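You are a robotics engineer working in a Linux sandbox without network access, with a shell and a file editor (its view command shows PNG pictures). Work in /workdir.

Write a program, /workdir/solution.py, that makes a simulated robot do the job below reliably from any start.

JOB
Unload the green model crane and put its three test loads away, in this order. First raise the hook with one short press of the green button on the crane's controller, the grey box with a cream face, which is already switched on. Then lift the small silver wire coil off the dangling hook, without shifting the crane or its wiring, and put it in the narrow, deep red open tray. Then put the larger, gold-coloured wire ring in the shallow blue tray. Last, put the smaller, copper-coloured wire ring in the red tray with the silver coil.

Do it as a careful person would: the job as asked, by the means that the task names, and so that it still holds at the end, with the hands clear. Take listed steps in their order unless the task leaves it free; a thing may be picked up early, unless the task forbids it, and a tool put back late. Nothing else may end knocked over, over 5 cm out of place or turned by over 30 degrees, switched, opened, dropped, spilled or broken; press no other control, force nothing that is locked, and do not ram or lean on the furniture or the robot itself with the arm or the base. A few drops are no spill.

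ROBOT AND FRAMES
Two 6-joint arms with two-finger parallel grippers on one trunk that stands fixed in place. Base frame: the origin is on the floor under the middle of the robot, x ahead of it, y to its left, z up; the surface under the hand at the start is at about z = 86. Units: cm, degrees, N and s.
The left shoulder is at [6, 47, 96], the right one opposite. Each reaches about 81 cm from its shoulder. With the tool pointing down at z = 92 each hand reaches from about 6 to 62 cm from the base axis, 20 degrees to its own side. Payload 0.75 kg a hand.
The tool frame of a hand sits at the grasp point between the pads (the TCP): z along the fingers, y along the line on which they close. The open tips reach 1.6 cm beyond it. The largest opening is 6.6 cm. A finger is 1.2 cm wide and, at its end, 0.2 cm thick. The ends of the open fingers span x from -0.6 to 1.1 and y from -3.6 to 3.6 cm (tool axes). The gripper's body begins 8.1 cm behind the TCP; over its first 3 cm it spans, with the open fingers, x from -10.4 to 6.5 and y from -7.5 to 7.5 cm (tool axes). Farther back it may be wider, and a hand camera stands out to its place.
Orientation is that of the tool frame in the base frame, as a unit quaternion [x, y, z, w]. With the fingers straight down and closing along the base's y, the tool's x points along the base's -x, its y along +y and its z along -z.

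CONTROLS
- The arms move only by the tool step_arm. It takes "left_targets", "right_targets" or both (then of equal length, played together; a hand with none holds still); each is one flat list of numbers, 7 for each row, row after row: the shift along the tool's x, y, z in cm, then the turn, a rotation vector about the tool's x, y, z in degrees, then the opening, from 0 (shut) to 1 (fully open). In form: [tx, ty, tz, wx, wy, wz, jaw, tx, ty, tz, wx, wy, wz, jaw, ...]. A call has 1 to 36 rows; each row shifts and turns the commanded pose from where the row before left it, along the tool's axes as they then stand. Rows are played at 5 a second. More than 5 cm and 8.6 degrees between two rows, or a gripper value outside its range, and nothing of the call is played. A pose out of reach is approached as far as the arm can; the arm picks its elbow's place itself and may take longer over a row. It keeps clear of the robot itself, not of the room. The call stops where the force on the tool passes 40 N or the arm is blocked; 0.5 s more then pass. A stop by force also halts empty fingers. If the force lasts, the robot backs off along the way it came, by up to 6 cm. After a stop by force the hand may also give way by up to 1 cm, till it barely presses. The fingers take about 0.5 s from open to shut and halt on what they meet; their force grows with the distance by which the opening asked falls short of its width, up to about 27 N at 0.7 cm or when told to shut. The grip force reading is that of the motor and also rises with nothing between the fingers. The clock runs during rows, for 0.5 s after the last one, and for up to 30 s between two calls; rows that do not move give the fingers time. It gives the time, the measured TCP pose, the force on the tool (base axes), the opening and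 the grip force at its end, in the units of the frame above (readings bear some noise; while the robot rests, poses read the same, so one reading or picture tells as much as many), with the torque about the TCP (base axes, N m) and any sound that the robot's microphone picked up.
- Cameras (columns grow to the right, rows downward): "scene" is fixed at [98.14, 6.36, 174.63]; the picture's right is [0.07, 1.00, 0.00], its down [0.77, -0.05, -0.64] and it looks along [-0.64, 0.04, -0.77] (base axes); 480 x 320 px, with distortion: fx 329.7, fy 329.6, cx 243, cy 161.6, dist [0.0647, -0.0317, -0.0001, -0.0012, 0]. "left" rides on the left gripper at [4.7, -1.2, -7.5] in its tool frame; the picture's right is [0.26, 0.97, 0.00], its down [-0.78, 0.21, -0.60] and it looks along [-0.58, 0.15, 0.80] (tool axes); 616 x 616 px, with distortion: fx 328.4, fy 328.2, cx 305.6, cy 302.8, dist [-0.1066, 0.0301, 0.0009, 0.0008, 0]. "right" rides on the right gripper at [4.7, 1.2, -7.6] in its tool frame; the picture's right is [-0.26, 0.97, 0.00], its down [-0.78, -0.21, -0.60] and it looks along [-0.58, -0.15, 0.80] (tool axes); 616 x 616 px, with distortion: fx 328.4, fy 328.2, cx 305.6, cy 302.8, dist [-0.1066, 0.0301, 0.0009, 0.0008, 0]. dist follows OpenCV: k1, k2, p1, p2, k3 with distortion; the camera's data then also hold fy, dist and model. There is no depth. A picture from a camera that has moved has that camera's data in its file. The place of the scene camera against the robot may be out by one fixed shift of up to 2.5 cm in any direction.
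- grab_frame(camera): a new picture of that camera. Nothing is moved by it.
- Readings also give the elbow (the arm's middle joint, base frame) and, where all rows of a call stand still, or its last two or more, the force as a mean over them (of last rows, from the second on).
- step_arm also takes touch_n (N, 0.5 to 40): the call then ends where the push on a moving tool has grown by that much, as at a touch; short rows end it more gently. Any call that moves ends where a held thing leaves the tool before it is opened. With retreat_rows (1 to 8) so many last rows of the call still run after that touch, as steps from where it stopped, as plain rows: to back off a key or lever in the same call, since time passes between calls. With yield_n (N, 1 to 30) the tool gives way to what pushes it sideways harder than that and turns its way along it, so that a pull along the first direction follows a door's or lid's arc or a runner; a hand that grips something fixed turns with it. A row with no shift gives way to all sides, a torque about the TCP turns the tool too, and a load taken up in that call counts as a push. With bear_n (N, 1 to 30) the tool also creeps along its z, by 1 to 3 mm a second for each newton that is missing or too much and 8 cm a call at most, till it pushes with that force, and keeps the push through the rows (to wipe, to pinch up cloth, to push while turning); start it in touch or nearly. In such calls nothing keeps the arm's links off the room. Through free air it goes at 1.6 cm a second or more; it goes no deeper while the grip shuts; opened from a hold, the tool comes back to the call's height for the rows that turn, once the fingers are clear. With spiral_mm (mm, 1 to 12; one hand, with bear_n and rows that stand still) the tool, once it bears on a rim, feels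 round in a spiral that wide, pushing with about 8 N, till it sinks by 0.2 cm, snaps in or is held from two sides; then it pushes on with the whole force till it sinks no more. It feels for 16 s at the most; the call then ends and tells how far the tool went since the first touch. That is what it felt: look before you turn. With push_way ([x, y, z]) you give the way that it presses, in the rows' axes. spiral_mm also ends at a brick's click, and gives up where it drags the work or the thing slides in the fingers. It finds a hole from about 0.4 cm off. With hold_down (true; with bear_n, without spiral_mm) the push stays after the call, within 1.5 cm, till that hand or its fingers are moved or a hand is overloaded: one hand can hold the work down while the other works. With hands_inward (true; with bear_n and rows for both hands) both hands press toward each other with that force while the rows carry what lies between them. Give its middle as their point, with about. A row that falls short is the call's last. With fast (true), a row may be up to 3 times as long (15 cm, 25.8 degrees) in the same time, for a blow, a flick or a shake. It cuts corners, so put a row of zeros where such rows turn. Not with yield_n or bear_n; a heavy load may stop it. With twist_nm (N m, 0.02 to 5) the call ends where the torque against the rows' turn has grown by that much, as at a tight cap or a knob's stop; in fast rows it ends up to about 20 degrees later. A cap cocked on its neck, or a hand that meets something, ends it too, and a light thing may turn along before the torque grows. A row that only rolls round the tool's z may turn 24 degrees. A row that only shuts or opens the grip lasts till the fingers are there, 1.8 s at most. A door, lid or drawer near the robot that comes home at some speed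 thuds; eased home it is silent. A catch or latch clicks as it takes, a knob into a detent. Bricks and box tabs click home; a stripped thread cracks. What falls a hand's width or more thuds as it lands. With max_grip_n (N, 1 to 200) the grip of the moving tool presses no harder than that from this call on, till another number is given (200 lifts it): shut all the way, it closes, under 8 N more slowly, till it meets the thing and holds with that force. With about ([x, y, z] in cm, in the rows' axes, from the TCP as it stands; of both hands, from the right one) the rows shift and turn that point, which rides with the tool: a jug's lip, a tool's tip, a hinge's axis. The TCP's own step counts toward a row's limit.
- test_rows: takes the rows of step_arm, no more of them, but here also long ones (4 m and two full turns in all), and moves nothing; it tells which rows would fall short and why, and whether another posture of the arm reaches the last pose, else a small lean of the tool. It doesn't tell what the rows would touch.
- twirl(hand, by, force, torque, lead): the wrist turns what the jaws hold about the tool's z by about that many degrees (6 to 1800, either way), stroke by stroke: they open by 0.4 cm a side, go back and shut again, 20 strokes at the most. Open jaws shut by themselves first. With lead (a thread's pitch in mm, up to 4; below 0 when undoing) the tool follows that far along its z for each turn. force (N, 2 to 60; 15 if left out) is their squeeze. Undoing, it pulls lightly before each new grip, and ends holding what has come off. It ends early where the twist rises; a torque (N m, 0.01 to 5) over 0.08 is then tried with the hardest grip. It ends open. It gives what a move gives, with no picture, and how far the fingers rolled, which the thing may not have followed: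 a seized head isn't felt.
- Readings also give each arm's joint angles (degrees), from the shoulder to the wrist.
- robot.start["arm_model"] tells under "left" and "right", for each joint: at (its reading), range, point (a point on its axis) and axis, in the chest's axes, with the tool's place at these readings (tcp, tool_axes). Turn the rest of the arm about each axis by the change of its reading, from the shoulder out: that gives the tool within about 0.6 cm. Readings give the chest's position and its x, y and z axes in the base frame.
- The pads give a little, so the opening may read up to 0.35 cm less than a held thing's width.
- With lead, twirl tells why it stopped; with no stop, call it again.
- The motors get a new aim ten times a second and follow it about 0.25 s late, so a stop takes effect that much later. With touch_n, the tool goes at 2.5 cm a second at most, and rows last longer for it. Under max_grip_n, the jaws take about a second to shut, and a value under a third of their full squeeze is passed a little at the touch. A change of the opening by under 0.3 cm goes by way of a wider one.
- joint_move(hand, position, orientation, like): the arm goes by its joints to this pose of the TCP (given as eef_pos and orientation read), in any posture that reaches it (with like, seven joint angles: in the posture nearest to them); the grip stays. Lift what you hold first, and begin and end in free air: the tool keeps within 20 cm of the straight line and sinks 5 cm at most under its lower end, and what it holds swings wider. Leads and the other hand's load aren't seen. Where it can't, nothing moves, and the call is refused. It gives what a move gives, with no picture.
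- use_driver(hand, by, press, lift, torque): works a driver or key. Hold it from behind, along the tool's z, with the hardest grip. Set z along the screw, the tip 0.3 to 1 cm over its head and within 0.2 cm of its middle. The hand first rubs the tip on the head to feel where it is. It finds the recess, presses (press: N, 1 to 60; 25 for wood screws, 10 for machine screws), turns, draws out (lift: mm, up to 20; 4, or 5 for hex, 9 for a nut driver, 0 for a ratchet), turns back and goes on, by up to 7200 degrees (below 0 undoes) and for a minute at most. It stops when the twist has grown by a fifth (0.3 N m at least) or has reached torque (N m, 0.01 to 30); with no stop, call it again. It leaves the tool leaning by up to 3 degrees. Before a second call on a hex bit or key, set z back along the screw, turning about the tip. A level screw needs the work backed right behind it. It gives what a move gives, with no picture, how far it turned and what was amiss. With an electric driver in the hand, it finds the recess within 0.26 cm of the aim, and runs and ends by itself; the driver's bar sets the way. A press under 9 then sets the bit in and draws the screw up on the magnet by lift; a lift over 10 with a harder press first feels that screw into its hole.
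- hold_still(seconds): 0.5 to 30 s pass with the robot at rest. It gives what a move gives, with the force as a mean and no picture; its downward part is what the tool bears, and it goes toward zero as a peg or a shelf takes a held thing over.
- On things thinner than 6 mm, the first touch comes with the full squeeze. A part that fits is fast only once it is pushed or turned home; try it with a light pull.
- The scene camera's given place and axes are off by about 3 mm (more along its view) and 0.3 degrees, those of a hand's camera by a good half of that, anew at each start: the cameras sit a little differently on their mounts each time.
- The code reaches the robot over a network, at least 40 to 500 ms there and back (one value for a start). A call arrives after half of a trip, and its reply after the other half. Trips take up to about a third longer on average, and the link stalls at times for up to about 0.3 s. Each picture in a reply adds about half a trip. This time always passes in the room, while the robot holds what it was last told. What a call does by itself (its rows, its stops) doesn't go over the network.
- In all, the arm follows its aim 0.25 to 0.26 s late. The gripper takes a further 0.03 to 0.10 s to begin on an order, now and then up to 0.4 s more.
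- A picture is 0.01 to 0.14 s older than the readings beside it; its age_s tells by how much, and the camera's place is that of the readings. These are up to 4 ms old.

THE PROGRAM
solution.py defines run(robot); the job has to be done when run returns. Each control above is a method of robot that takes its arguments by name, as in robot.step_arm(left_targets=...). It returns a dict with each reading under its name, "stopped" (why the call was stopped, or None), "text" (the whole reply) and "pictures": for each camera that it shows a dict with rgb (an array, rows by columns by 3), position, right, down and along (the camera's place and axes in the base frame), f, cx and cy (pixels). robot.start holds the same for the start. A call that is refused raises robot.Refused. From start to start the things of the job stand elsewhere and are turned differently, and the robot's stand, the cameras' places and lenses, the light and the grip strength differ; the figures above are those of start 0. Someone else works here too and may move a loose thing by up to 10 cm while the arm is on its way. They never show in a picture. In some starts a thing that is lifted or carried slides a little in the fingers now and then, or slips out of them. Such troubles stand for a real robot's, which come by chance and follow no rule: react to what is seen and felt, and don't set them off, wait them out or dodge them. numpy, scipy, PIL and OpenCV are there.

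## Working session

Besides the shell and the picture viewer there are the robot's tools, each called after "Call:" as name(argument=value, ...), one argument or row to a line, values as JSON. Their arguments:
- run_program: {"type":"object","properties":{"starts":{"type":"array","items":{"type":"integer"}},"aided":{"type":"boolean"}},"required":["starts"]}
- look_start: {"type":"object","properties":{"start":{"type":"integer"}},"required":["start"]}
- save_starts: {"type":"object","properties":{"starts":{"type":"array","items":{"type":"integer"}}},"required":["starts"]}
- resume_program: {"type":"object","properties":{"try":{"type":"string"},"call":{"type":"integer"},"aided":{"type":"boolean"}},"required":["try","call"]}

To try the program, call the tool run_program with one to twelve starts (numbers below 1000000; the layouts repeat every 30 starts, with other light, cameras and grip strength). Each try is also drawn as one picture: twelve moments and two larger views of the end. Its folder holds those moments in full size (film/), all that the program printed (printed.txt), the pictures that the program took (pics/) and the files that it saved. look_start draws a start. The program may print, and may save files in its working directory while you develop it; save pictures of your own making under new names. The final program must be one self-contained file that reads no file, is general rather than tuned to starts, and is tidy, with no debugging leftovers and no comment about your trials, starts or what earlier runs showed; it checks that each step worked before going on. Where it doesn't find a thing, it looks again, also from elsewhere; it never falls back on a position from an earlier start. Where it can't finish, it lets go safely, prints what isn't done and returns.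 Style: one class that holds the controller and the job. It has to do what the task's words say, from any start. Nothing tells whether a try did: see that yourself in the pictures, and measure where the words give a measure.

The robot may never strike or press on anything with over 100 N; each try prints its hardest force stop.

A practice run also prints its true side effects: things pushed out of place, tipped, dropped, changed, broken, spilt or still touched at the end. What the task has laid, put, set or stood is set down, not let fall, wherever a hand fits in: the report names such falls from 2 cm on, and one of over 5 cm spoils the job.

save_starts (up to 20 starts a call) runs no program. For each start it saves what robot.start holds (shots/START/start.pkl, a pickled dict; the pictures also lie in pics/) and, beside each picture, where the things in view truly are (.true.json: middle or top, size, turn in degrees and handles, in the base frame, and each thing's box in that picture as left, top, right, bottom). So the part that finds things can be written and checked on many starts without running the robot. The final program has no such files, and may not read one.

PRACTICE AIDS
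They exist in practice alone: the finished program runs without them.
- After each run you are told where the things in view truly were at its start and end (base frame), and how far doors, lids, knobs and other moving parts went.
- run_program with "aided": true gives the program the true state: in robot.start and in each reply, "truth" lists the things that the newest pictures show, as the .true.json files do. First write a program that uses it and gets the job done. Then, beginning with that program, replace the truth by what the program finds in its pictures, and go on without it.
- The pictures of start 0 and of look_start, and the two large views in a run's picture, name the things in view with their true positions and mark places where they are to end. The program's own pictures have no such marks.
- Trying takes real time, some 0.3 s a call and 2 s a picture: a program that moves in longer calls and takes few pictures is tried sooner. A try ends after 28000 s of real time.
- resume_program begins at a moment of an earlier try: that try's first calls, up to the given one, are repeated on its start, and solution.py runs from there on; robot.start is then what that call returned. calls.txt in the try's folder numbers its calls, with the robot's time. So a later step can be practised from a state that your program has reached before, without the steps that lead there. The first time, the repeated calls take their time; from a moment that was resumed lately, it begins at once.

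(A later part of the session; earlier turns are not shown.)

```bash
cd /workdir; cat src/p2_map.py src/p3_find.py
```

```text
    # ---------------------------------------------------------------- cameras

    @staticmethod
    def undistort(arm, pixels):
        """Rays (x, y, 1) in the camera's frame."""
        flat = cv2.undistortPointsIter(np.asarray(pixels, float).reshape(-1, 1, 2), arm.lens,
                                       arm.dist, None, None, (cv2.TERM_CRITERIA_COUNT, 12, 0))
        return np.c_[flat[:, 0], np.ones(len(flat))]

    @staticmethod
    def project(arm, camera, points):
        """Pixels of points for a camera pose; points behind it fall far outside the picture."""
        local = (np.asarray(points) - camera[0]) @ camera[1]
        x, y = np.moveaxis(local[..., :2] / np.maximum(local[..., 2:], 1e-2), -1, 0)
        k1, k2, p1, p2, k3 = arm.dist
        r2 = np.minimum(x * x + y * y, 4)
        gain = 1 + r2 * (k1 + r2 * (k2 + r2 * k3))
        bent = np.stack([x * gain + 2 * p1 * x * y + p2 * (r2 + 2 * x * x),
                         y * gain + 2 * p2 * x * y + p1 * (r2 + 2 * y * y)], -1)
        pixels = bent * np.diag(arm.lens)[:2] + arm.lens[:2, 2]
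        return np.where(local[..., 2:] > 0.5, pixels, -1e3)

    def pixels(self, view, points):
        return self.project(view.arm, view.camera, points)

    def rays(self, view, pixels):
        """Unit rays in the base frame."""
        rays = self.undistort(view.arm, pixels) @ view.camera[1].T
        return rays / np.linalg.norm(rays, axis=1)[:, None]

    @staticmethod
    def sample(image, pixels):
        """Interpolated values of an image; zero outside of it."""
        return map_coordinates(image, [pixels[..., 1], pixels[..., 0]], output=float, order=1)

    def seen(self, view, points):
        """Which points are in the picture and not behind a hand."""
        return self.sample(view.free, self.pixels(view, points)) > 0.99

    @staticmethod
    def finger_corners(rise, width):
        """Corners of both fingers' cross sections at distances from the tips: (..., 2, 4, 3)."""
        rise = np.asarray(rise, float)[..., None, None]
        far, near = TIP_FAR - 0.33 * rise, TIP_NEAR + 0.23 * rise
        x = np.where([True, True, False, False], far, near)
        y = width / 2 + np.array([0, 1, 0, 1]) * (0.21 + 0.41 * np.minimum(rise, 5.5))
        return np.stack(np.broadcast_arrays(x, y * np.array([[1], [-1]]), TIP_Z - rise), -1)

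    def free_mask(self, arm):
        """The part of a hand camera's picture that neither hand hides."""
        width, rays = round(self.width(arm), 1), arm.pixel_rays
        if width not in arm.masks:
            hidden = np.zeros(rays.shape[:2], bool)
            wedges = self.finger_corners([0, 5.5, 7.5], width)
            for k, side in enumerate((1, -1)):
                root = [(x, side * (width / 2 + y), z) for y in (0.4, 2.8) for x, z in
                        ((1.6, -2.6), (2.9, -4.0), (2.9, -5.0), (1.5, -8.0), (-2.4, -4.4), (-2, -9))]
                for part in (wedges[:, k].reshape(-1, 3), np.array(root)):
                    local = (part - arm.mount[0]) @ arm.mount[1]
                    sides = ConvexHull(local[:, :2] / local[:, 2:]).equations
                    hidden |= (rays @ sides.T < 0).all(2)
            arm.masks[width] = cv2.dilate(hidden.astype(np.uint8), np.ones((7, 7))) == 0
        return arm.masks[width]

    def other_arm_mask(self, view):
        """The part of a picture in which the other arm cannot show."""
        other = self.left if view.arm is self.right else self.right
        position, turn = self.pose(other)
        rays = view.arm.pixel_rays / np.linalg.norm(view.arm.pixel_rays, axis=2)[..., None]
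        free = np.ones(rays.shape[:2], bool)
        for back, radius in ((0, 2 + other.opening / 2), (4, 4 + other.opening / 2), (12, 11), (24, 8)):
            middle = (position - back * turn[:, 2] - view.camera[0]) @ view.camera[1]
            free &= rays @ middle < np.sqrt(max(middle @ middle - radius ** 2, 0))
        return free

    def place_view(self, view):
        """Set a view's true tool and camera poses from its reading and its error."""
        position = view.reading[0] + view.error[:3]
        turn = rot(view.error[3:]) @ view.reading[1]
        view.tool = (position, turn)
        view.camera = (position + turn @ view.arm.mount[0], turn @ view.arm.mount[1])

    def look(self, arm):
        """Take a picture, add it to the map and return it as a view with its true pose."""
        rgb = self.robot.grab_frame(camera=arm.name)["pictures"][arm.name]["rgb"]
        q = self.joints(arm)
        view = SimpleNamespace(arm=arm, q=q, reading=self.reading(arm), width=self.width(arm),
                               basis=self.error_basis(arm, q), error=self.error_at(arm, q))
        self.place_view(view)
        view.free = self.free_mask(arm).astype(np.uint8)
        plain = rgb[view.free > 0]
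        white = np.median(plain[plain.min(1) >= np.percentile(plain.min(1), 75)], axis=0)
        view.colour = rgb.astype(np.float32) / white.astype(np.float32)
        still = cv2.erode(view.free, np.ones((11, 11))) & self.other_arm_mask(view)
        sift = cv2.SIFT_create(900, contrastThreshold=0.012, enable_precise_upscale=True)
        spots, looks = sift.detectAndCompute(cv2.cvtColor(rgb, cv2.COLOR_RGB2GRAY), still)
        view.spots = self.undistort(arm, [s.pt for s in spots]) if spots else np.zeros((0, 3))
        view.looks = np.sqrt(looks / looks.sum(1)[:, None]) if spots else np.zeros((0, 128))
        self.add_view(view)
        return view

    # ---------------------------------------------------------------- map

    def add_view(self, view):
        """Match a new view with the most alike ones and adjust the map."""
        def unlikeness(other):
            distance, angle = apart(other.camera, view.camera)
            return distance + angle / 3
        view.number = self.views[-1].number + 1 if self.views else 0
        self.views = [other for other in self.views if unlikeness(other) > 1.5]
        if len(self.views) > 36:
            self.views.remove(min(self.views[12:-6], key=lambda other: len(other.spots)))
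        for other in sorted(self.views, key=unlikeness)[:9]:
            if min(len(view.spots), len(other.spots)) < 10:
                continue
            gaps = 2 - 2 * view.looks @ other.looks.T
            best, two = gaps.argmin(1), np.partition(gaps, 1, axis=1)
            mine = np.arange(len(best))
            good = (gaps.argmin(0)[best] == mine) & (two[:, 0] < 0.64 * two[:, 1])
            self.matches[view.number, other.number] = (mine[good], best[good])
        self.views.append(view)
        young = sum(other.arm is view.arm for other in self.views) < 6
        for gate, scales in ([(20, (12, 8, 5, 3, 2))] if young else []) + [(5, (3, 2)), (1.5, (1, 1))]:
            self.adjust(gate, scales)

    def tracks(self, gate):
        """Chain the matches that agree with the poses within gate pixels into bench points.

        Returns for each observation its view, its point and its ray, and the points.
        """
        index = {view.number: k for k, view in enumerate(self.views)}
        first = np.r_[0, np.cumsum([len(view.spots) for view in self.views])]
        owner = np.repeat(np.arange(len(self.views)), np.diff(first))
        places = np.array([view.camera[0] for view in self.views])
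        rays = np.vstack([view.spots @ view.camera[1].T for view in self.views])
        rays /= np.linalg.norm(rays, axis=1)[:, None]
        links = [np.c_[first[index[a]] + i, first[index[b]] + j]
                 for (a, b), (i, j) in self.matches.items() if a in index and b in index]
        a, b = np.vstack(links + [np.zeros((0, 2), int)]).T
        normal = np.cross(places[owner[a]] - places[owner[b]], rays[a] + rays[b])
        miss = np.abs((normal * (rays[a] - rays[b])).sum(1)) / np.linalg.norm(normal, axis=1)
        keep = miss * self.right.lens[0, 0] < gate
        graph = coo_matrix((np.ones(keep.sum()), (a[keep], b[keep])), (len(rays),) * 2)
        count, point = connected_components(graph, directed=False)
        across = np.eye(3) - rays[:, :, None] * rays[:, None, :]
        matrix, side = np.zeros((count, 3, 3)), np.zeros((count, 3))
        np.add.at(matrix, point, across)
        np.add.at(side, point, np.einsum("nij,nj->ni", across, places[owner]))
        points = np.linalg.solve(matrix + 1e-9 * np.eye(3), side[..., None])[..., 0]
        sound = np.linalg.eigvalsh(matrix)[:, 0] > 5e-4
        depth = ((points[point] - places[owner]) * rays).sum(1)
        sound[point[(depth < 5) | (depth > 300)]] = False
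        use = sound[point]
        spots = np.vstack([view.spots for view in self.views])
        return owner[use], (np.cumsum(sound) - 1)[point[use]], spots[use, :2], points[sound]

    @staticmethod
    def on_bench(points, sure):
        """Which of the sure points lie in the plane of the bench top."""
        near = np.flatnonzero(sure & (np.abs(points[:, 2] - BENCH) < 3))
        chosen = np.zeros(len(points), bool)
        if len(near) < 12:
            return chosen
        ground = np.c_[points[near, :2] - points[near, :2].mean(0), np.ones(len(near))]
        trios = np.random.default_rng(0).integers(len(near), size=(1500, 3))
        planes = (np.linalg.pinv(ground[trios]) @ points[near, 2][trios][..., None])[..., 0]
        planes = np.vstack([[0, 0, BENCH], planes[np.hypot(planes[:, 0], planes[:, 1]) < 0.06]])
        heights = points[near, 2] - planes @ ground.T
        support = np.exp(-(heights / 0.1) ** 2).sum(1) - 0.5 * (heights < -0.25).sum(1)
        chosen[near[np.abs(heights[support.argmax()]) < 0.14]] = True
        return chosen

    def error_prior(self):
        """Inverse covariance of all views' errors; the two arms are independent."""
        basis, q = np.vstack([v.basis for v in self.views]), np.array([v.q for v in self.views])
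        right = np.repeat([view.arm is self.right for view in self.views], 6)
        covariance = self.error_covariance(basis, q, basis, q) * (right[:, None] == right)
        noise = np.tile(np.repeat([0.02, 0.05], 3), len(q)) ** 2
        return np.linalg.inv(covariance + np.diag(noise)), basis, q, right

    def adjust(self, gate, scales):
        """Bundle adjustment of the views' errors and the points, with a shrinking outlier scale."""
        owner, point, spots, points = self.tracks(gate)
        if len(points) < 10:
            return
        prior, basis, q, right = self.error_prior()
        focal, views, count = self.right.lens[0, 0], self.views, len(points)
        for scale in scales:
            places, turns = (np.array([view.camera[k] for view in views])[owner] for k in (0, 1))
            tools = np.array([view.tool[0] for view in views])[owner]
            local = np.einsum("nji,nj->ni", turns, points[point] - places)
            depth = np.maximum(local[:, 2:], 1)
            miss = focal * (local[:, :2] / depth - spots)
            weight = (1 + (miss ** 2).sum(1) / scale ** 2) ** -2 / max(0.5, scale / 3) ** 2
            lens = np.concatenate([np.tile(np.eye(2), (len(miss), 1, 1)),
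                                   -(local[:, :2] / depth)[..., None]], 2)
            by_point = (focal / depth)[..., None] * lens @ turns.transpose(0, 2, 1)
            by_view = np.concatenate([-by_point, np.radians(by_point @ skew(points[point] - tools))], 2)
            both = np.concatenate([by_point, by_view, miss[..., None]], 2)
            normal = weight[:, None, None] * both.transpose(0, 2, 1) @ both
            point_sums, view_sums = np.zeros((count, 3, 10)), np.zeros((len(views), 6, 10))
            mixed = np.zeros((count, len(views), 6, 3))
            np.add.at(point_sums, point, normal[:, :3])
            np.add.at(view_sums, owner, normal[:, 3:9])
            np.add.at(mixed, (point, owner), normal[:, 3:9, :3])
            stiffness, pull = point_sums[:, :, :3] + 1e-3 * np.eye(3), point_sums[:, :, 9]
            spread = np.linalg.inv(stiffness)
            witnesses = np.bincount(point, (miss ** 2).sum(1) < scale ** 2, count)
            if scale <= 3:
                flat = self.on_bench(points, (spread[:, 2, 2] < 0.15 ** 2) & (witnesses >= 2))
                stiffness[flat, 2, 2] += 0.06 ** -2
                pull[flat, 2] += 0.06 ** -2 * (points[flat, 2] - BENCH)
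            inverse = np.linalg.inv(stiffness)
            mixed = mixed.reshape(count, -1, 3)
            reduced = mixed @ inverse
            system = prior - np.tensordot(reduced, mixed, ([0, 2], [0, 2]))
            for k, sums in enumerate(view_sums):
                system[6 * k:6 * k + 6, 6 * k:6 * k + 6] += sums[:, 3:9]
            errors = np.concatenate([view.error for view in views])
            slope = prior @ errors + view_sums[:, :, 9].ravel() - np.einsum("nij,nj->i", reduced, pull)
            step = -np.linalg.solve(system, slope)
            points = points - np.einsum("nij,nj->ni", inverse, pull + np.einsum("nij,i->nj", mixed, step))
            for view, error in zip(views, (errors + step).reshape(-1, 6)):
                view.error = error
                self.place_view(view)
        weights = prior @ (errors + step)
        for arm, mine in ((self.right, right), (self.left, ~right)):
            if mine.any():
                arm.learnt = (basis[mine], q[mine[::6]], weights[mine])
        firm = (witnesses >= 3) & (np.trace(spread, axis1=1, axis2=2) < 0.4 ** 2)
        self.cloud = points[firm & (points[:, 2] > BENCH + 0.5)]

    def find_edges(self, arm, camera, ink, points, inward, reach):
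        """Look across an outline for the step of ink that rises to its inside.

        Returns the edge's pixels, the inward normals in the picture and the steps' heights.
        """
        pixels = self.project(arm, camera, points)
        normals = self.project(arm, camera, points + 0.01 * inward) - pixels
        normals /= np.linalg.norm(normals, axis=1)[:, None] + 1e-12
        offsets = np.arange(-reach - 1.5, reach + 1.6, 0.25)
        profile = self.sample(ink, pixels[:, None] + offsets[:, None] * normals[:, None])
        steps = profile[:, 12:] - profile[:, :-12]
        best = steps.max(1)
        peak = np.maximum(steps - 0.75 * best[:, None], 0) + 1e-12
        peak *= np.abs(np.arange(steps.shape[1]) - steps.argmax(1)[:, None]) <= 8
        shift = peak @ offsets[6:-6] / peak.sum(1)
        return pixels + shift[:, None] * normals, normals, best

    def calibrate_mount(self, arm):
        """Find the camera's place on the hand from the outline of the open fingertips."""
        points, inward = [], []
        for side in (1, -1):
            far, near = (np.array([x, FULL_OPENING / 2, TIP_Z]) for x in (TIP_FAR, TIP_NEAR))
            outer, inside = near + [0, 0.21, 0], near + [-0.5, 0.5, -1.2]
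            for a, b in ((far, far + [-0.99, 0.28, -3]), (far, near), (outer, outer + [0.45, 0.82, -2])):
                a, b, middle = (np.array([1, side, 1]) * p for p in (a, b, inside))
                normal = np.cross(a - arm.mount[0], b - arm.mount[0])
                points += list(np.linspace(a, b, 12)[2:-2])
                inward += [normal * np.sign(normal @ (middle - a))] * 8
        points, inward = np.array(points), np.array(inward)
        inward /= np.linalg.norm(inward, axis=1)[:, None]
        inks = [1 - view.colour.mean(2) for view in self.views
                if view.arm is arm and view.width > FULL_OPENING - 0.1]
        ink = np.min(inks, axis=0)
        place, turn = arm.mount
        for reach in (18, 8, 3):
            edges, normals, steps = self.find_edges(arm, (place, turn), ink, points, inward, reach)
            use = steps > 0.15

            def misfit(trial):
                miss = ((self.project(arm, (trial, turn), points) - edges) * normals).sum(1)
                return np.r_[miss[use], (trial - arm.mount[0]) / 0.3]
            place = least_squares(misfit, place, loss="cauchy", f_scale=reach / 6).x
        for view in self.views:
            if view.arm is arm:
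                view.error[:3] -= view.tool[1] @ (place - arm.mount[0])
        arm.mount, arm.masks = (place, turn), {}
        for view in self.views:
            self.place_view(view)
            if view.arm is arm and view.width > FULL_OPENING - 0.1:
                view.free = self.free_mask(arm).astype(np.uint8)
        self.adjust(1.5, (1, 1))

    # ---------------------------------------------------------------- finding things

    @staticmethod
    def tint(view, name):
        """How strongly each pixel of a view shows a colour."""
        r, g, b = np.moveaxis(cv2.GaussianBlur(view.colour, (0, 0), 0.7), 2, 0)
        if name == "red":
            return (r - g - 2 * np.abs(g - b)) / (r + 0.05)
        if name == "blue":
            return np.minimum(b - r, 4 * (b - g)) / (b + 0.05)
        if name == "green":
            return np.min([g - r, g - (r + b) / 2, g - b + 0.08], axis=0)
        if name == "warm":
            return (np.minimum(r, g) - b) / (r + 0.1)
        return 1 - np.minimum(r, b)

    @staticmethod
    def tray_gap(name, place, points):
        """Signed distance, seen from above, of points from a tray at place (x, y, heading)."""
        axes = level(np.array([place[2], place[2] + 90]))[:, :2]
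        beyond = np.abs((points[..., :2] - place[:2]) @ axes.T) - np.array(TRAYS[name][:2]) / 2
        return box_distance(beyond + TRAY_CORNER) - TRAY_CORNER

    def at_heights(self, view, pixels, heights):
        """Where the rays of pixels meet level planes: (heights, pixels, 3)."""
        rays = self.rays(view, pixels)
        depth = (np.reshape(heights, (-1, 1)) - view.camera[0][2]) / np.minimum(rays[:, 2], -1e-3)
        return view.camera[0] + depth[..., None] * rays

    def spot_tray(self, name, view, guess=None):
        """The place (x, y, heading) at which the tray fits a blob's outline best, or None.

        With a guess to confirm, much of the outline may be hidden.
        """
        length, _, height = TRAYS[name]
        tint, inner = self.tint(view, name), cv2.erode(view.free, np.ones((5, 5)), borderValue=0)
        best, best_agreement = None, 0.75
        for threshold in (0.16, 0.28):
            mask = ((tint > threshold) & (view.free > 0)).astype(np.uint8)
            mask = cv2.morphologyEx(mask, cv2.MORPH_OPEN, np.ones((3, 3)))
            for contour in cv2.findContours(mask, cv2.RETR_EXTERNAL, cv2.CHAIN_APPROX_NONE)[0]:
                pixels = contour[::len(contour) // 120 + 1, 0]
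                shown = inner[pixels[:, 1], pixels[:, 0]] > 0
                if len(pixels) < 50 or shown.mean() < (0.7 if guess is None else 0.35):
                    continue
                points = self.at_heights(view, pixels, BENCH + np.linspace(0, height, 9))
                middle, sides, angle = cv2.minAreaRect(points[4, :, :2].astype(np.float32))
                distance = np.linalg.norm(np.r_[middle, BENCH] - view.camera[0])
                if distance > 48 or not 0.75 * length < max(sides) < length + 3 * height + 1.5:
                    continue
                starts = [[*middle, angle + turn] for turn in range(0, 180, 45)]
                for start in starts if guess is None else [guess]:
                    def misfit(x):
                        gaps = self.tray_gap(name, x[:3], points[:, shown]).min(0) - x[3]
                        return np.r_[gaps, (x - [*start, -0.08]) * [0.1, 0.1, 0.002, 1]]
                    fit = least_squares(misfit, [*start, -0.08], x_scale=[1, 1, 20, 1], loss="cauchy",
                                        f_scale=0.1, max_nfev=25)
                    agreement = np.exp(-(fit.fun[:-4] / (0.07 + distance / 300)) ** 2).mean()
                    near = guess is None or np.linalg.norm(fit.x[:2] - guess[:2]) < 1
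                    if agreement > best_agreement and -0.25 < fit.x[3] < 0.12 and near:
                        best, best_agreement = fit.x[:3], agreement
        return best

    def spot_ring(self, name, view, around=None, reach=22.0, ink="dark", floor=0.0):
        """The place (x, y, heading of the eye) of a load that lies flat, or None.

        The search covers a square round a point, on the bench or on a floor above it.
        """
        radius, height = LOADS[name] - 0.17, BENCH + floor + LOAD_THICKNESS / 2
        if around is None:
            around = self.at_heights(view, [view.arm.lens[:2, 2] + [0, -40]], height)[0, 0]
        image = np.clip(self.tint(view, ink), 0, 0.6)
        steps = np.arange(-reach, reach, 0.08)
        grid = np.dstack([*np.meshgrid(around[0] + steps, around[1] + steps),
                          np.full((len(steps),) * 2, height)])
        plan = cv2.remap(image * view.free, self.pixels(view, grid).astype(np.float32), None,
                         cv2.INTER_LINEAR)
        off_wire = np.hypot(*np.mgrid[-24:25, -24:25]) * 0.08 - radius
        on, off = np.exp(-(off_wire / 0.12) ** 2), np.exp(-((np.abs(off_wire) - 0.5) / 0.12) ** 2)
        response = cv2.filter2D(plan, -1, on / on.sum() - off / off.sum())
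        peaks = (response == cv2.dilate(response, np.ones((15, 15)))) & (response > 0.03)
        circle, fits = level(np.arange(0, 360, 5)), []
        for middle in grid[peaks][np.argsort(-response[peaks])[:25]]:
            sizes = radius + np.array([-0.5, 0, 0.5, -0.2, -0.1, 0.1, 0.2])
            points = middle + sizes[:, None, None] * circle
            shown = self.seen(view, points).all(0)
            if shown.mean() < 0.8 or np.linalg.norm(middle - view.camera[0]) > 36:
                continue
            pixels = self.pixels(view, points[:, shown])
            values = self.sample(image, pixels)
            contrast = np.percentile(values[1] - np.maximum(values[0], values[2]), 40)
            weights = np.maximum(values[1:].mean(1) - values[[0, 2]].mean(), 0)[[0, 2, 3, 4, 5]]
            size_miss = weights @ (sizes[[1, 3, 4, 5, 6]] - radius) / (weights.sum() + 1e-6)
            r, g, b = (self.sample(view.colour[..., k], pixels[1]).mean() for k in range(3))
            colour = "silver" if r - b < 0.08 else "gold" if g - b > 0.52 * (r - b) else "copper"
            if contrast > 0.07 and abs(size_miss) < 0.06 and (colour == name or floor):
                eyes = middle + (radius + 0.4) * circle[:, None] + 0.22 * circle[::6]
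                wire = self.sample(self.tint(view, "dark" if name == "silver" else "warm"),
                                   self.pixels(view, eyes))
                eye = 5 * np.percentile(wire, 35, axis=1).argmax()
                fits.append((contrast * shown.mean(), np.array([*middle[:2], eye])))
        return max(fits, key=lambda fit: fit[0], default=(0, None))[1]

    def green_blobs(self, view):
        """The compact green blobs of a view, each as its ray and its angular radius."""
        green, blobs = self.tint(view, "green") * view.free, []
        labels = label(green > 0.03)[0]
        for k, box in enumerate(find_objects(labels)):
            patch = green[box] * (labels[box] == k + 1)
            core = np.maximum(patch - 0.5 * patch.max(), 0)
            size = np.sqrt((core > 0).sum() / np.pi)
            pixel = (np.array(center_of_mass(core)) + [box[0].start, box[1].start])[::-1]
            rim = pixel + 1.3 * size * level(np.arange(0, 360, 45))[:, :2]
            if (patch.max() > 0.06 and size > 1.5 and max(patch.shape) < 6 * size
                    and self.sample(view.free, rim).min() > 0.99):
                blobs.append((self.rays(view, pixel)[0], size / view.arm.lens[0, 0]))
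        return blobs

    def green_knobs(self, views, radius):
        """Places of green things of a size that several views agree on, best first."""
        blobs = [(view, *blob) for view in views for blob in self.green_blobs(view)]
        if len(blobs) < 2:
            return []
        owners = np.array([blob[0].number for blob in blobs])
        origins = np.array([blob[0].camera[0] for blob in blobs])
        rays, angles = (np.array([blob[k] for blob in blobs]) for k in (1, 2))
        across = np.eye(3) - rays[:, :, None] * rays[:, None, :]
        found = []
        for pair in combinations(range(len(blobs)), 2):
            use = np.array(pair)
            if owners[pair[0]] == owners[pair[1]] or rays[pair[0]] @ rays[pair[1]] > 0.99:
                continue
            weights = np.ones(len(blobs))
            for _ in range(2):
                matrix = np.einsum("n,nij->ij", weights[use], across[use])
                place = np.linalg.solve(matrix + 1e-9 * np.eye(3), np.einsum(
                    "n,nij,nj->i", weights[use], across[use], origins[use]))
                distance = np.maximum(((place - origins) * rays).sum(1), 1e-3)
                miss = np.linalg.norm(np.einsum("nij,nj->ni", across, place - origins), axis=1)
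                use = np.flatnonzero((miss < 0.08 + 0.006 * distance)
                                     & (np.abs(angles * distance / radius - 1) < 0.35))
                weights = (20 / distance) ** 2
            if len(set(owners[use])) >= min(3, len(views)) and set(pair) <= set(use):
                found.append((weights[use].sum(), place))
        return [place for _, place in sorted(found, key=lambda item: -item[0])]

    def colour_around(self, views, place, radius):
        """The median colour on a level circle."""
        points = place + radius * level(np.arange(0, 360, 20))
        colours = [view.colour[tuple(self.pixels(view, points[self.seen(view, points)]).T[::-1].astype(int))]
                   for view in views]
        return np.median(np.vstack(colours), axis=0)

    def spot_button(self, views):
        """The middle of the top of the green button that stands on a cream face, or None."""
        for place in self.green_knobs(views, BUTTON_RADIUS):
            r, g, b = self.colour_around(views, place - UP * BUTTON_HEIGHT / 2, 1.4)
            if place[2] > BENCH + 2 and g > 0.5 and r > g > b + 0.03:
                return place + UP * BUTTON_HEIGHT / 2
        return None

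    def spot_block(self, views):
        """The middle of the green hook block, which hangs in free air, or None."""
        for place in self.green_knobs(views, BLOCK_RADIUS):
            if place[2] > BENCH + 4 and np.linalg.norm(place - views[-1].camera[0]) < 70:
                return place
        return None

    def track_block(self, view, rest):
        """Where one view sees the hook block, on the upright plane through its resting place."""
        origin, places = view.camera[0], []
        toward = level(heading_of(rest - origin))
        for ray, angle in self.green_blobs(view):
            distance = (rest - origin) @ toward / max(ray @ toward, 1e-3)
            offset = origin + distance * ray - rest
            if (abs(angle * distance / BLOCK_RADIUS - 1) < 0.4 and np.linalg.norm(offset[:2]) < 2.5
                    and -1.5 < offset[2] < 4.5):
                places.append((np.linalg.norm(offset * [1, 1, 0.3]), rest + offset))
        return min(places, key=lambda item: item[0], default=(0, None))[1]

    def coil_heading(self, views, block):
        """The heading toward which the hook opens; the hanging coil's plane is square to it."""
        inks = [np.minimum(self.tint(view, "dark"), 0.75) for view in views]

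        def ink(points):
            """The darkness that nearly all views agree on, which clutter behind can't fake."""
            values = [np.where(self.seen(view, points), self.sample(image, self.pixels(view, points)), 1)
                      for view, image in zip(views, inks)]
            return np.sort(values, axis=0)[:2].mean(0)
        headings = np.arange(0, 180, 3)
        across, up = (level(np.arange(0, 360, 10)) * (LOADS["silver"] - 0.15)).T[:2, :, None]
        ring = block + across * level(headings + 90)[:, None] + (up - COIL_BELOW_BLOCK) * UP
        fit = np.minimum(ink(ring), 0.4).mean(1)
        weights = np.maximum(fit - 0.85 * fit.max() - 0.15 * fit.min(), 0)
        heading = heading_of(weights @ level(2 * headings)) / 2
        shank = [ink(block + HOOK_SHANK[:, :1] * level(heading + turn) + HOOK_SHANK[:, 1:] * UP).mean()
                 for turn in (0, 180)]
        self.debug = (fit, shank)
        return wrap(heading + 180 * np.argmax(shank))
```

```bash
cd /workdir; cat src/p4_plan.py src/p5_job.py
```

```text
    # ---------------------------------------------------------------- planning

    def obstacles(self, but=None):
        """Points on all that stands on the bench: the map's cloud, the trays and the hoist line."""
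        points = self.cloud
        if len(points):
            points = points[cKDTree(points).query_ball_point(points, 2.0, return_length=True) > 2]
        parts = []
        for name in set(TRAYS) & set(self.things):
            place, (length, width, height) = self.things[name], TRAYS[name]
            points = points[(self.tray_gap(name, place, points) > 1) | (points[:, 2] > BENCH + 3)]
            axes = level(np.array([place[2], place[2] + 90]))
            corners = np.r_[place[:2], BENCH] + np.array(
                [(1, 1), (1, -1), (-1, -1), (-1, 1)]) * [length / 2, width / 2] @ axes
            rim = np.linspace(corners, np.roll(corners, 1, 0), 16).reshape(-1, 3)
            parts += [rim + share * height * UP for share in (0.1, 0.55, 1) if name != but]
        if "block" in self.things:
            block = self.things["block"]
            points = points[(np.linalg.norm((points - block)[:, :2], axis=1) > 1.4)
                            | (points[:, 2] > block[2] + 2) | (points[:, 2] < block[2] - 6)]
            parts += [block + np.arange(-1, 6, 0.5)[:, None] * UP] * (but != "block")
        return np.vstack([points] + parts)

    def clearance(self, pose, opening, points):
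        """The least distance of the hand and its load from the points."""
        local = (points - pose[0]) @ pose[1]
        local = local[np.linalg.norm(local + [0, 0, 9], axis=1) < 20]
        x, y, z = local.T
        y, rise = np.abs(y), np.clip(TIP_Z - z, 0, 9)
        bulge = np.where(rise > 4.2, 0.9, 0)
        beyond = [(np.maximum(TIP_FAR - 0.33 * rise - x, x - TIP_NEAR - 0.23 * rise - bulge),
                   np.maximum(opening / 2 - y, y - opening / 2 - 0.21 - 0.41 * np.minimum(rise, 6.5)),
                   np.maximum(z - TIP_Z, -8.1 - z))]
        beyond += [(np.maximum(x0 - x, x - x1), y - half, np.maximum(z0 - z, z - z1))
                   for x0, x1, half, z0, z1 in HAND]
        gaps = box_distance(np.moveaxis(beyond, 1, 2)).ravel()
        if self.held:
            gaps = np.r_[gaps, np.linalg.norm(local - self.held.middle, axis=1) - 1.6]
        return gaps.min(initial=9.0)

    @staticmethod
    def hover(place, turn, distance, under=0.0):
        """The pose from which a place lies a distance ahead, and under the fingers in the picture."""
        return place - turn @ [under, 0, distance], turn

    def route_clearance(self, arm, goals):
        """The least clearance along a route away from its ends, or None if it can't be followed."""
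        points, start, q = self.obstacles(), self.pose(arm), self.joints(arm)
        ends = [(pose[0], self.clearance(pose, arm.opening, points)) for pose in (start, goals[-1])]
        least = 9.0
        for goal in goals:
            length, angle = apart(start, goal)
            for share in np.linspace(0, 1, int(max(length / 1.5, angle / 8)) + 2)[1:]:
                pose = blend(start, goal, share)
                q = self.inverse(arm, pose, q)
                if q is None or q[4] < 6:
                    return None
                gap = self.clearance(pose, arm.opening, points)
                excused = min(end_gap + 0.3 * np.linalg.norm(pose[0] - end) for end, end_gap in ends)
                least = min(least, gap if gap < excused - 0.2 else 9.0)
            start = goal
        return least

    def travel(self, arm, goal, speed=3.0):
        """Move to a pose, over or round what is in the way; a load is kept low."""
        start, routes = self.pose(arm), []
        middle = (start[0] + goal[0]) / 2
        bearing = self.bearing(arm, middle)
        detours = sorted(product((0, 2, 4, 8), (0, 5, 10, 16), (False, True)),
                         key=lambda d: d[0] * (4 if self.held else 1) + d[1] + 3 * d[2])
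        for lift, back, square in detours:
            turn = aim(bearing, 75) if square else blend(start, goal, 0.5)[1]
            floor = min(start[0][2], goal[0][2]) + lift
            route = [(start[0], start[1]), (middle - back * level(bearing), turn), goal]
            route = [(np.r_[p[:2], max(p[2], floor)], r) for p, r in route]
            route = [pose for pose, needed in zip(
                route, (start[0][2] < floor, back or square, goal[0][2] < floor)) if needed] + [goal]
            gap = self.route_clearance(arm, route)
            if gap is not None:
                routes.append((gap, route))
                if gap > 2:
                    break
        gap, route = max(routes, key=lambda item: item[0], default=(-1, None))
        if gap < 0.3:
            raise RuntimeError(f"the {arm.name} hand finds no free way")
        self.glide(arm, *route, speed=speed)

    def visit(self, arm, poses, margin=2.0):
        """Look from the first of the poses that is within reach and clear; None if there is none."""
        points = self.obstacles()
        for pose in poses:
            if self.clearance(pose, arm.opening, points) > margin and self.reaches(arm, pose):
                self.travel(arm, pose)
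                return self.look(arm)
        return None

    def plan_grasp(self, name, place):
        """The pose and the opening with which the fingers straddle a load that lies flat."""
        arm, points, options = self.right, self.obstacles(), []
        middle = np.r_[place[:2], BENCH]
        bearing = self.bearing(arm, middle)
        for heading, pitch, play in product(range(-120, 121, 8), (90, 78, 66, 54), (1.4, 0.7)):
            turn, opening = aim(bearing + heading, pitch), 2 * LOADS[name] + play
            tip = np.array([0.33 if pitch == 90 else TIP_NEAR - 0.2, 0, TIP_Z])
            position = middle - turn @ tip
            position[2] = BENCH - (turn @ [TIP_NEAR, 0, TIP_Z])[2]
            eye = abs(wrap(2 * (bearing + heading + 90 - place[2]))) / 2
            if eye < 44:
                continue
            gap = min(self.clearance((position + lift * UP, turn), opening, points) for lift in (0, 2))
            merit = (3 * min(gap, 0.6) + 0.4 * min(gap, 2) + 0.4 * play - abs(eye - 54) / 50
                     - (90 - pitch) / 25 - abs(heading) / 300)
            if gap > 0.08:
                options.append((merit, (position, turn), opening))
        for _, pose, opening in sorted(options, key=lambda option: -option[0]):
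            if self.reaches(arm, pose) and self.reaches(arm, (pose[0] + 3.5 * UP, pose[1])):
                return pose, opening
        raise RuntimeError(f"the fingers cannot get at the {name} load")

    def load_points(self):
        """Points on the outline of the held load, in the tool frame."""
        held, circle = self.held, level(np.arange(0, 360, 15))
        axes = np.array([held.eye, np.cross(held.normal, held.eye), held.normal])
        radius = LOADS[held.name]
        faces = [radius * circle + side * LOAD_THICKNESS / 2 * UP for side in (1, -1)]
        eye = [radius + EYE_RADIUS, 0, 0] + EYE_RADIUS * circle[::2]
        return held.middle + np.vstack(faces + [eye]) @ axes

    def plan_release(self, tray, drop):
        """The pose that holds the load a drop over the tray's floor with most room to the walls.

        A load that is held on edge is tipped, with room left for it to come down flat.
        """
        arm, held, place = self.right, self.held, self.things[tray]
        length, width, height = TRAYS[tray]
        axes, floor = level(np.array([place[2], place[2] + 90])), BENCH + TRAY_WALL
        room = np.array([length, width]) / 2 - TRAY_WALL
        bearing, load = self.bearing(arm, np.r_[place[:2], BENCH]), self.load_points()
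        fingers = self.finger_corners(np.arange(0, 3.1, 0.25), held.release).reshape(-1, 3)
        on_edge, options = abs(held.normal[1]) > 0.5, []
        for heading, lean, roll in product(range(-120, 121, 6), range(0, 57, 7),
                                           (-20, 0, 20) if on_edge else (0,)):
            turn = rot(-lean * level(bearing + 90)) @ aim(bearing + heading, 90) @ rot([roll, 0, 0])
            parts, tips, normal = load @ turn.T, fingers @ turn.T, turn @ held.normal
            lift = max(floor + drop - parts[:, 2].min(), floor + 0.15 - tips[:, 2].min())
            slope = np.degrees(np.arccos(abs(normal[2])))
            footprint = [parts, tips[tips[:, 2] + lift < BENCH + height + 0.2]]
            if on_edge:
                foot = parts[parts[:, 2].argmin()]
                footprint.append((parts - foot) @ rot(
                    slope * np.sign(normal[2]) * level(heading_of(normal) - 90)).T + foot)
            span = np.vstack(footprint) @ axes.T
            margin = (room - np.ptp(span, axis=0) / 2).min()
            position = np.r_[place[:2], lift] - (span.min(0) + span.max(0)) / 2 @ axes
            merit = (min(margin, 0.8) - lean / 150 - abs(heading) / 1500
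                     - (max(slope - 72, 0) / 30 if on_edge else slope / 250))
            if margin > -0.05:
                options.append((merit, margin, (position, turn)))
        points = self.obstacles(but=tray)
        for wanted in (1.8, 0.5):
            for _, margin, pose in sorted(options, key=lambda option: -option[0]):
                above = (pose[0] + 3 * UP, pose[1])
                if (self.reaches(arm, above) and self.reaches(arm, pose) and min(
                        self.clearance((pose[0] + lift * UP, pose[1]), held.release, points) + extra
                        for lift, extra in ((0, 1.3), (1.5, 0.3), (3, 0))) > wanted):
                    self.note("release", margin, pose[0], rotvec(pose[1] @ aim(bearing, 90).T))
                    return pose
        raise RuntimeError(f"the hand cannot bring the load into the {tray} tray")

    # ---------------------------------------------------------------- searching

    def note(self, *words):
        pass

    @staticmethod
    def station(x, y, z, heading, pitch):
        return np.array([x, y, z], float), aim(heading, pitch)

    def park(self, arm):
        self.travel(arm, self.station(*STATIONS[arm.name][0]))

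    def survey(self):
        """Look over the bench with both hands, which also calibrates the arms and cameras."""
        self.park(self.left)
        for arm in (self.right, self.left):
            self.set_opening(arm, FULL_OPENING)
            for station in STATIONS[arm.name]:
                self.glide(arm, self.station(*station), speed=3.5)
                self.look(arm)
            self.calibrate_mount(arm)
        for name in (*TRAYS, "gold", "copper"):
            places = (self.spot(name, view) for view in self.views[::-1])
            place = next((place for place in places if place is not None), None)
            if place is not None:
                self.things[name] = place

    def sweep(self, arm):
        """Yield views of the whole bench within an arm's reach."""
        side = np.sign(arm.points[1][1])
        for (x, y), heading in product(((34, 14), (30, 0), (24, -10), (42, 6), (42, 26), (26, 34), (20, 12)),
                                       (20, -25)):
            position = np.array([x, side * y, BENCH + 18])
            view = self.visit(arm, [(position, aim(self.bearing(arm, position) + heading, pitch))
                                    for pitch in (88, 75, 62)])
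            if view:
                yield view

    def spot(self, name, view):
        return self.spot_tray(name, view) if name in TRAYS else self.spot_ring(name, view)

    def look_down(self, place, distance, heading=0):
        """Look at a place on the bench with the right hand, from about straight above it."""
        target = np.r_[place[:2], BENCH]
        bearing = self.bearing(self.right, target) + heading
        return self.visit(self.right, [self.hover(target, aim(bearing + turn, pitch), far, 0.25 * far + 1.5)
                                       for pitch in (88, 76, 64, 52) for far in (distance, distance + 4)
                                       for turn in (0, 35, -35)])

    def views_of(self, name):
        """Yield views of where a thing was last, then of its surroundings, then of the bench."""
        last = self.things.get(name)
        if last is not None:
            looks = [((0, 0), 7, 0), ((0, 0), 14, 60), ((0, 0), 14, -60)]
            looks += [(7 * level(heading)[:2], 12, heading / 4) for heading in (0, 90, 180, -90)]
            for shift, distance, heading in looks:
                view = self.look_down(last[:2] + shift, distance, heading)
                if view:
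                    yield view
        yield from self.sweep(self.right)

    def locate(self, name):
        """Find a tray or a load that lies on the bench, and measure its place from close by."""
        for view in self.views_of(name):
            place = self.spot(name, view)
            if place is not None:
                self.things[name] = place
                if np.linalg.norm(np.r_[place[:2], BENCH] - view.camera[0]) > 19:
                    view = self.look_down(place, 7)
                    closer = self.spot(name, view) if view else None
                    self.things[name] = place if closer is None else closer
                self.note("located", name, self.things[name])
                return self.things[name]
        raise RuntimeError(f"the {name} {'tray' if name in TRAYS else 'load'} is nowhere to be seen")

    def first_sight(self, arm, spot, name):
        """A rough place of the button or the hook block, from more views if need be."""
        place, more = spot(self.views), self.sweep(arm)
        while place is None:
            if next(more, None) is None:
                raise RuntimeError(f"the {name} is nowhere to be seen")
            place = spot(self.views[-6:])
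        return place

    # ---------------------------------------------------------------- the crane

    def study_hook(self):
        """Measure the hook's place and the way it opens, from several sides and close by."""
        arm, views = self.right, []
        if "block" not in self.things:
            self.things["block"] = self.first_sight(arm, self.spot_block, "crane's hook")
        self.set_opening(arm, 3.5)
        bearing = self.bearing(arm, self.things["block"])
        for turns in ((-32, -12, 24, 6), (-24, 32, 14, -4)):
            for turn in turns:
                view = self.visit(arm, [self.hover(self.things["block"] - UP, aim(bearing + turn, 40), far)
                                        for far in (9, 11, 13, 16)])
                views += [view] if view else []
            block = self.spot_block(views) if len(views) >= 3 else None
            if block is not None:
                self.things["block"], self.hook_heading = block, self.coil_heading(views, block)
                self.note("hook", block, self.hook_heading, self.debug[1])
                return
        raise RuntimeError("the crane's hook cannot be made out")

    def aim_at_button(self):
        """Measure the green button from close by; return the pose that just touches it."""
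        arm = self.left
        button = self.first_sight(arm, self.spot_button, "green button")
        for _ in range(3):
            self.set_opening(arm, FULL_OPENING)
            bearing = self.bearing(arm, button)
            pitch = next((pitch for pitch in (75, 68, 60, 52, 45) if all(
                self.reaches(arm, (button + lift * UP, aim(bearing, pitch))) for lift in (0, 5))), None)
            if pitch is None:
                raise RuntimeError("the green button is out of reach")
            views = [self.visit(arm, [self.hover(button, aim(bearing + turn, pitch - 5), far)
                                      for far in (7, 10)]) for turn in (25, -25)]
            self.set_opening(arm, 0, rows=3)
            views.append(self.visit(arm, [self.hover(button, aim(bearing, pitch), 5.5, 1.5)]))
            found = self.spot_button([view for view in views if view])
            if found is not None and np.linalg.norm(found - button) < 1.5:
                turn = aim(bearing, pitch)
                return found - turn @ [TIP_NEAR, 0, TIP_Z] - 0.15 * level(bearing), turn
            if found is None:
                self.set_opening(arm, FULL_OPENING)
                self.views_before = len(self.views)
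                found = self.first_sight(arm, lambda views: self.spot_button(views[-3:]), "green button")
            button = found
        raise RuntimeError("the green button cannot be made out")

    def block_height(self):
        """The height of the hook block, as the resting right camera sees it."""
        for _ in range(3):
            block = self.track_block(self.look(self.right), self.things["block"])
            if block is not None:
                return block[2]
        raise RuntimeError("the hook block is hidden")

    def raise_hook(self):
        """Press the green button once; only a press that moved nothing is repeated, deeper."""
        arm = self.left
        self.study_hook()
        before = self.block_height()
        for overshoot in (1.6, 2.1, 2.6):
            position, turn = self.aim_at_button()
            self.settle(arm, (position + 1.6 * UP, turn), 0.2)
            self.glide(arm, (position + 0.7 * UP, turn), speed=0.4, free=False)
            start, lean = arm.command
            pressed = (start + position - self.pose(arm)[0] - overshoot * UP, lean)
            self.play(arm, [blend(arm.command, pressed, 0.5)] + [pressed] * 3 + [(start + 3 * UP, lean)] * 4)
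            self.glide(arm, (position + 5 * UP, turn))
            rise = self.block_height() - before
            self.note("rise", rise)
            if rise > 0.15:
                self.things["block"][2] += rise
                return
        raise RuntimeError("the hook does not rise")

    def watch_hook(self):
        """Park the left camera where it sees the hook; return where it sees the block rest."""
        arm, block = self.left, self.things["block"]
        self.set_opening(arm, 5)
        for turn, pitch in ((10, 40), (0, 50), (22, 45), (-12, 40)):
            view = self.visit(arm, [self.hover(block - UP, aim(self.bearing(arm, block) + turn, pitch), far)
                                    for far in (12, 15, 18)])
            rest = self.track_block(view, block) if view else None
            if rest is not None:
                return rest
        raise RuntimeError("the left camera cannot see the hook")

    def pinch_coil(self):
        """Close the right fingers on the flat faces of the hanging coil."""
        arm, points = self.right, self.obstacles(but="block")
        coil = self.things["block"] - COIL_BELOW_BLOCK * UP
        middle = np.array([0.03, 0, TIP_Z - 0.1])
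        bearing = self.bearing(arm, coil)
        along = bearing + wrap(2 * (self.hook_heading + 90 - bearing)) / 2
        self.set_opening(arm, 2.0)
        for twist, pitch in product(range(0, 49, 6), (38, 44)):
            turn = aim(along + twist * np.sign(bearing - along), pitch)
            pose = (coil - turn @ middle, turn)
            if self.reaches(arm, (pose[0] + UP, turn)) and self.clearance(pose, 2.0, points) > 0.5:
                break
        else:
            raise RuntimeError("the coil is out of reach")
        self.travel(arm, self.hover(*pose, 4.5))
        block = self.track_block(self.look(arm), self.things["block"])
        if block is None or np.linalg.norm(block - self.things["block"]) > 0.7:
            raise InterruptedError("the hook is not where it was")
        pose = (block - COIL_BELOW_BLOCK * UP - turn @ middle, turn)
        self.settle(arm, self.hover(*pose, 1.9), 0.2)
        self.settle(arm, pose, 0.15, speed=0.5)
        self.set_opening(arm, 0, rows=6, max_grip_n=GRIP_FORCE)
        position, turn = self.pose(arm)
        middle = (block - COIL_BELOW_BLOCK * UP - position) @ turn * [1, 0, 1]
        eye = UP @ turn * [1, 0, 1]
        self.held = SimpleNamespace(name="silver", middle=middle, eye=eye / np.linalg.norm(eye),
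                                    normal=np.array([0.0, 1, 0]), width=LOAD_THICKNESS, release=1.3)
        self.check_grip()

    def unhook(self):
        """Lift the coil's eye sideways over the hook's tip, and see that the hook stays behind."""
        arm = self.right
        rest = self.watch_hook()
        self.pinch_coil()
        position, turn = self.pose(arm)
        side = turn[:, 1] * np.sign(turn[:, 1] @ level(self.hook_heading))
        back = -level(heading_of(turn[:, 2]))
        for shift, lift in ((1.5, 0.9), (1.5, 1.3), (-1.5, 0.9)):
            off = position + shift * side + lift * UP
            self.glide(arm, (off, turn), speed=0.15, free=False)
            self.glide(arm, (off + 1.2 * back, turn), speed=0.3)
            block = self.track_block(self.look(self.left), self.things["block"])
            self.note("unhook", None if block is None else block - rest)
            if block is not None and np.linalg.norm((block - rest)[:2]) < 0.5:
                self.coil_hangs = False
                self.check_grip()
                self.glide(arm, (off + 4 * back, turn), speed=1.0)
                return
            self.glide(arm, (off, turn), (position, turn), speed=0.3)
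        raise RuntimeError("the coil does not come off the hook")

    # ---------------------------------------------------------------- the loads

    def check_grip(self):
        """Raise InterruptedError unless the fingers stand as wide as the held load is."""
        held, width = self.held, self.width(self.right)
        self.note("grip", held.name, width)
        if not max(0.12, held.width - 0.55) < width < held.width + 0.5:
            raise InterruptedError(f"the {held.name} load is not in the fingers")

    def pick(self, name):
        """Grip a load that lies flat across its diameter, with the fingertips on the bench."""
        arm = self.right
        place = self.locate(name)
        for _ in range(4):
            (position, turn), opening = self.plan_grasp(name, place)
            self.set_opening(arm, opening)
            self.travel(arm, (position + 3 * UP, turn))
            seen = self.spot_ring(name, self.look(arm), place, 4.0)
            self.note("pick", name, place, seen, opening)
            if seen is not None and np.linalg.norm(seen[:2] - place[:2]) < 0.6:
                break
            place = self.things[name] = self.locate(name) if seen is None else seen
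        else:
            raise InterruptedError(f"the {name} load does not keep still")
        position = position + np.r_[seen[:2] - place[:2], 0]
        self.settle(arm, (position + 0.8 * UP, turn))
        self.glide(arm, (position - 0.35 * UP, turn), speed=0.3, free=False)
        self.note("touch", self.pose(arm)[0] - position)
        self.set_opening(arm, 0, rows=6, max_grip_n=GRIP_FORCE)
        at, turn = self.pose(arm)
        middle = np.r_[seen[:2] - at[:2], BENCH + LOAD_THICKNESS / 2 - position[2]] @ turn * [1, 0, 1]
        self.held = SimpleNamespace(name=name, middle=middle, eye=level(place[2]) @ turn, normal=UP @ turn,
                                    width=2 * LOADS[name], release=2 * LOADS[name] + 0.5)
        self.check_grip()
        self.glide(arm, (at + 3.3 * UP, turn), speed=0.8)
        self.check_grip()

    def put(self, tray):
        """Carry the held load over a tray, lower it to the floor and let go."""
        arm, drop = self.right, 0.65 if self.held.name == "copper" else 0.15
        for _ in range(5):
            if tray not in self.things:
                self.locate(tray)
            position, turn = self.plan_release(tray, drop)
            self.travel(arm, (position + (3.2 - drop) * UP, turn), speed=2.2)
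            self.check_grip()
            place, seen = self.things[tray], self.spot_tray(tray, self.look(arm), self.things[tray])
            self.note("tray", place, seen)
            if seen is None:
                self.locate(tray)
                continue
            self.things[tray] = seen
            if np.linalg.norm(seen[:2] - place[:2]) < 0.6 and abs(seen[2] - place[2]) < 4:
                break
        else:
            raise InterruptedError(f"the {tray} tray does not keep still")
        position = position + np.r_[seen[:2] - place[:2], 0]
        self.settle(arm, (position + (TRAYS[tray][2] + 0.5 - drop) * UP, turn))
        self.settle(arm, (position, turn), 0.16, speed=0.4)
        self.check_grip()
        self.note("release at", self.pose(arm)[0] - position)
        self.look(arm)
        self.set_opening(arm, self.held.release, rows=4)
        self.held = None
        self.glide(arm, (position + 3.5 * UP, turn), speed=0.5)

    def lies_in(self, name, tray):
        """Whether the load shows on the floor of the tray."""
        self.set_opening(self.right, 5)
        self.locate(tray)
        return True

    def stow(self, name, tray):
        """Bring a load into its tray; after a slip or a stop, find it again and go on."""
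        for _ in range(5):
            try:
                if self.coil_hangs:
                    self.unhook()
                    self.park(self.left)
                else:
                    self.pick(name)
                self.put(tray)
            except InterruptedError as trouble:
                print(f"{trouble}; looking again")
                raise RuntimeError("stop")
            if self.lies_in(name, tray):
                return
        raise RuntimeError("too many attempts failed")

    def run(self):
        self.survey()
        self.raise_hook()
        self.stow("silver", "red")
        self.stow("gold", "blue")
        self.stow("copper", "red")
        self.park(self.right)
```

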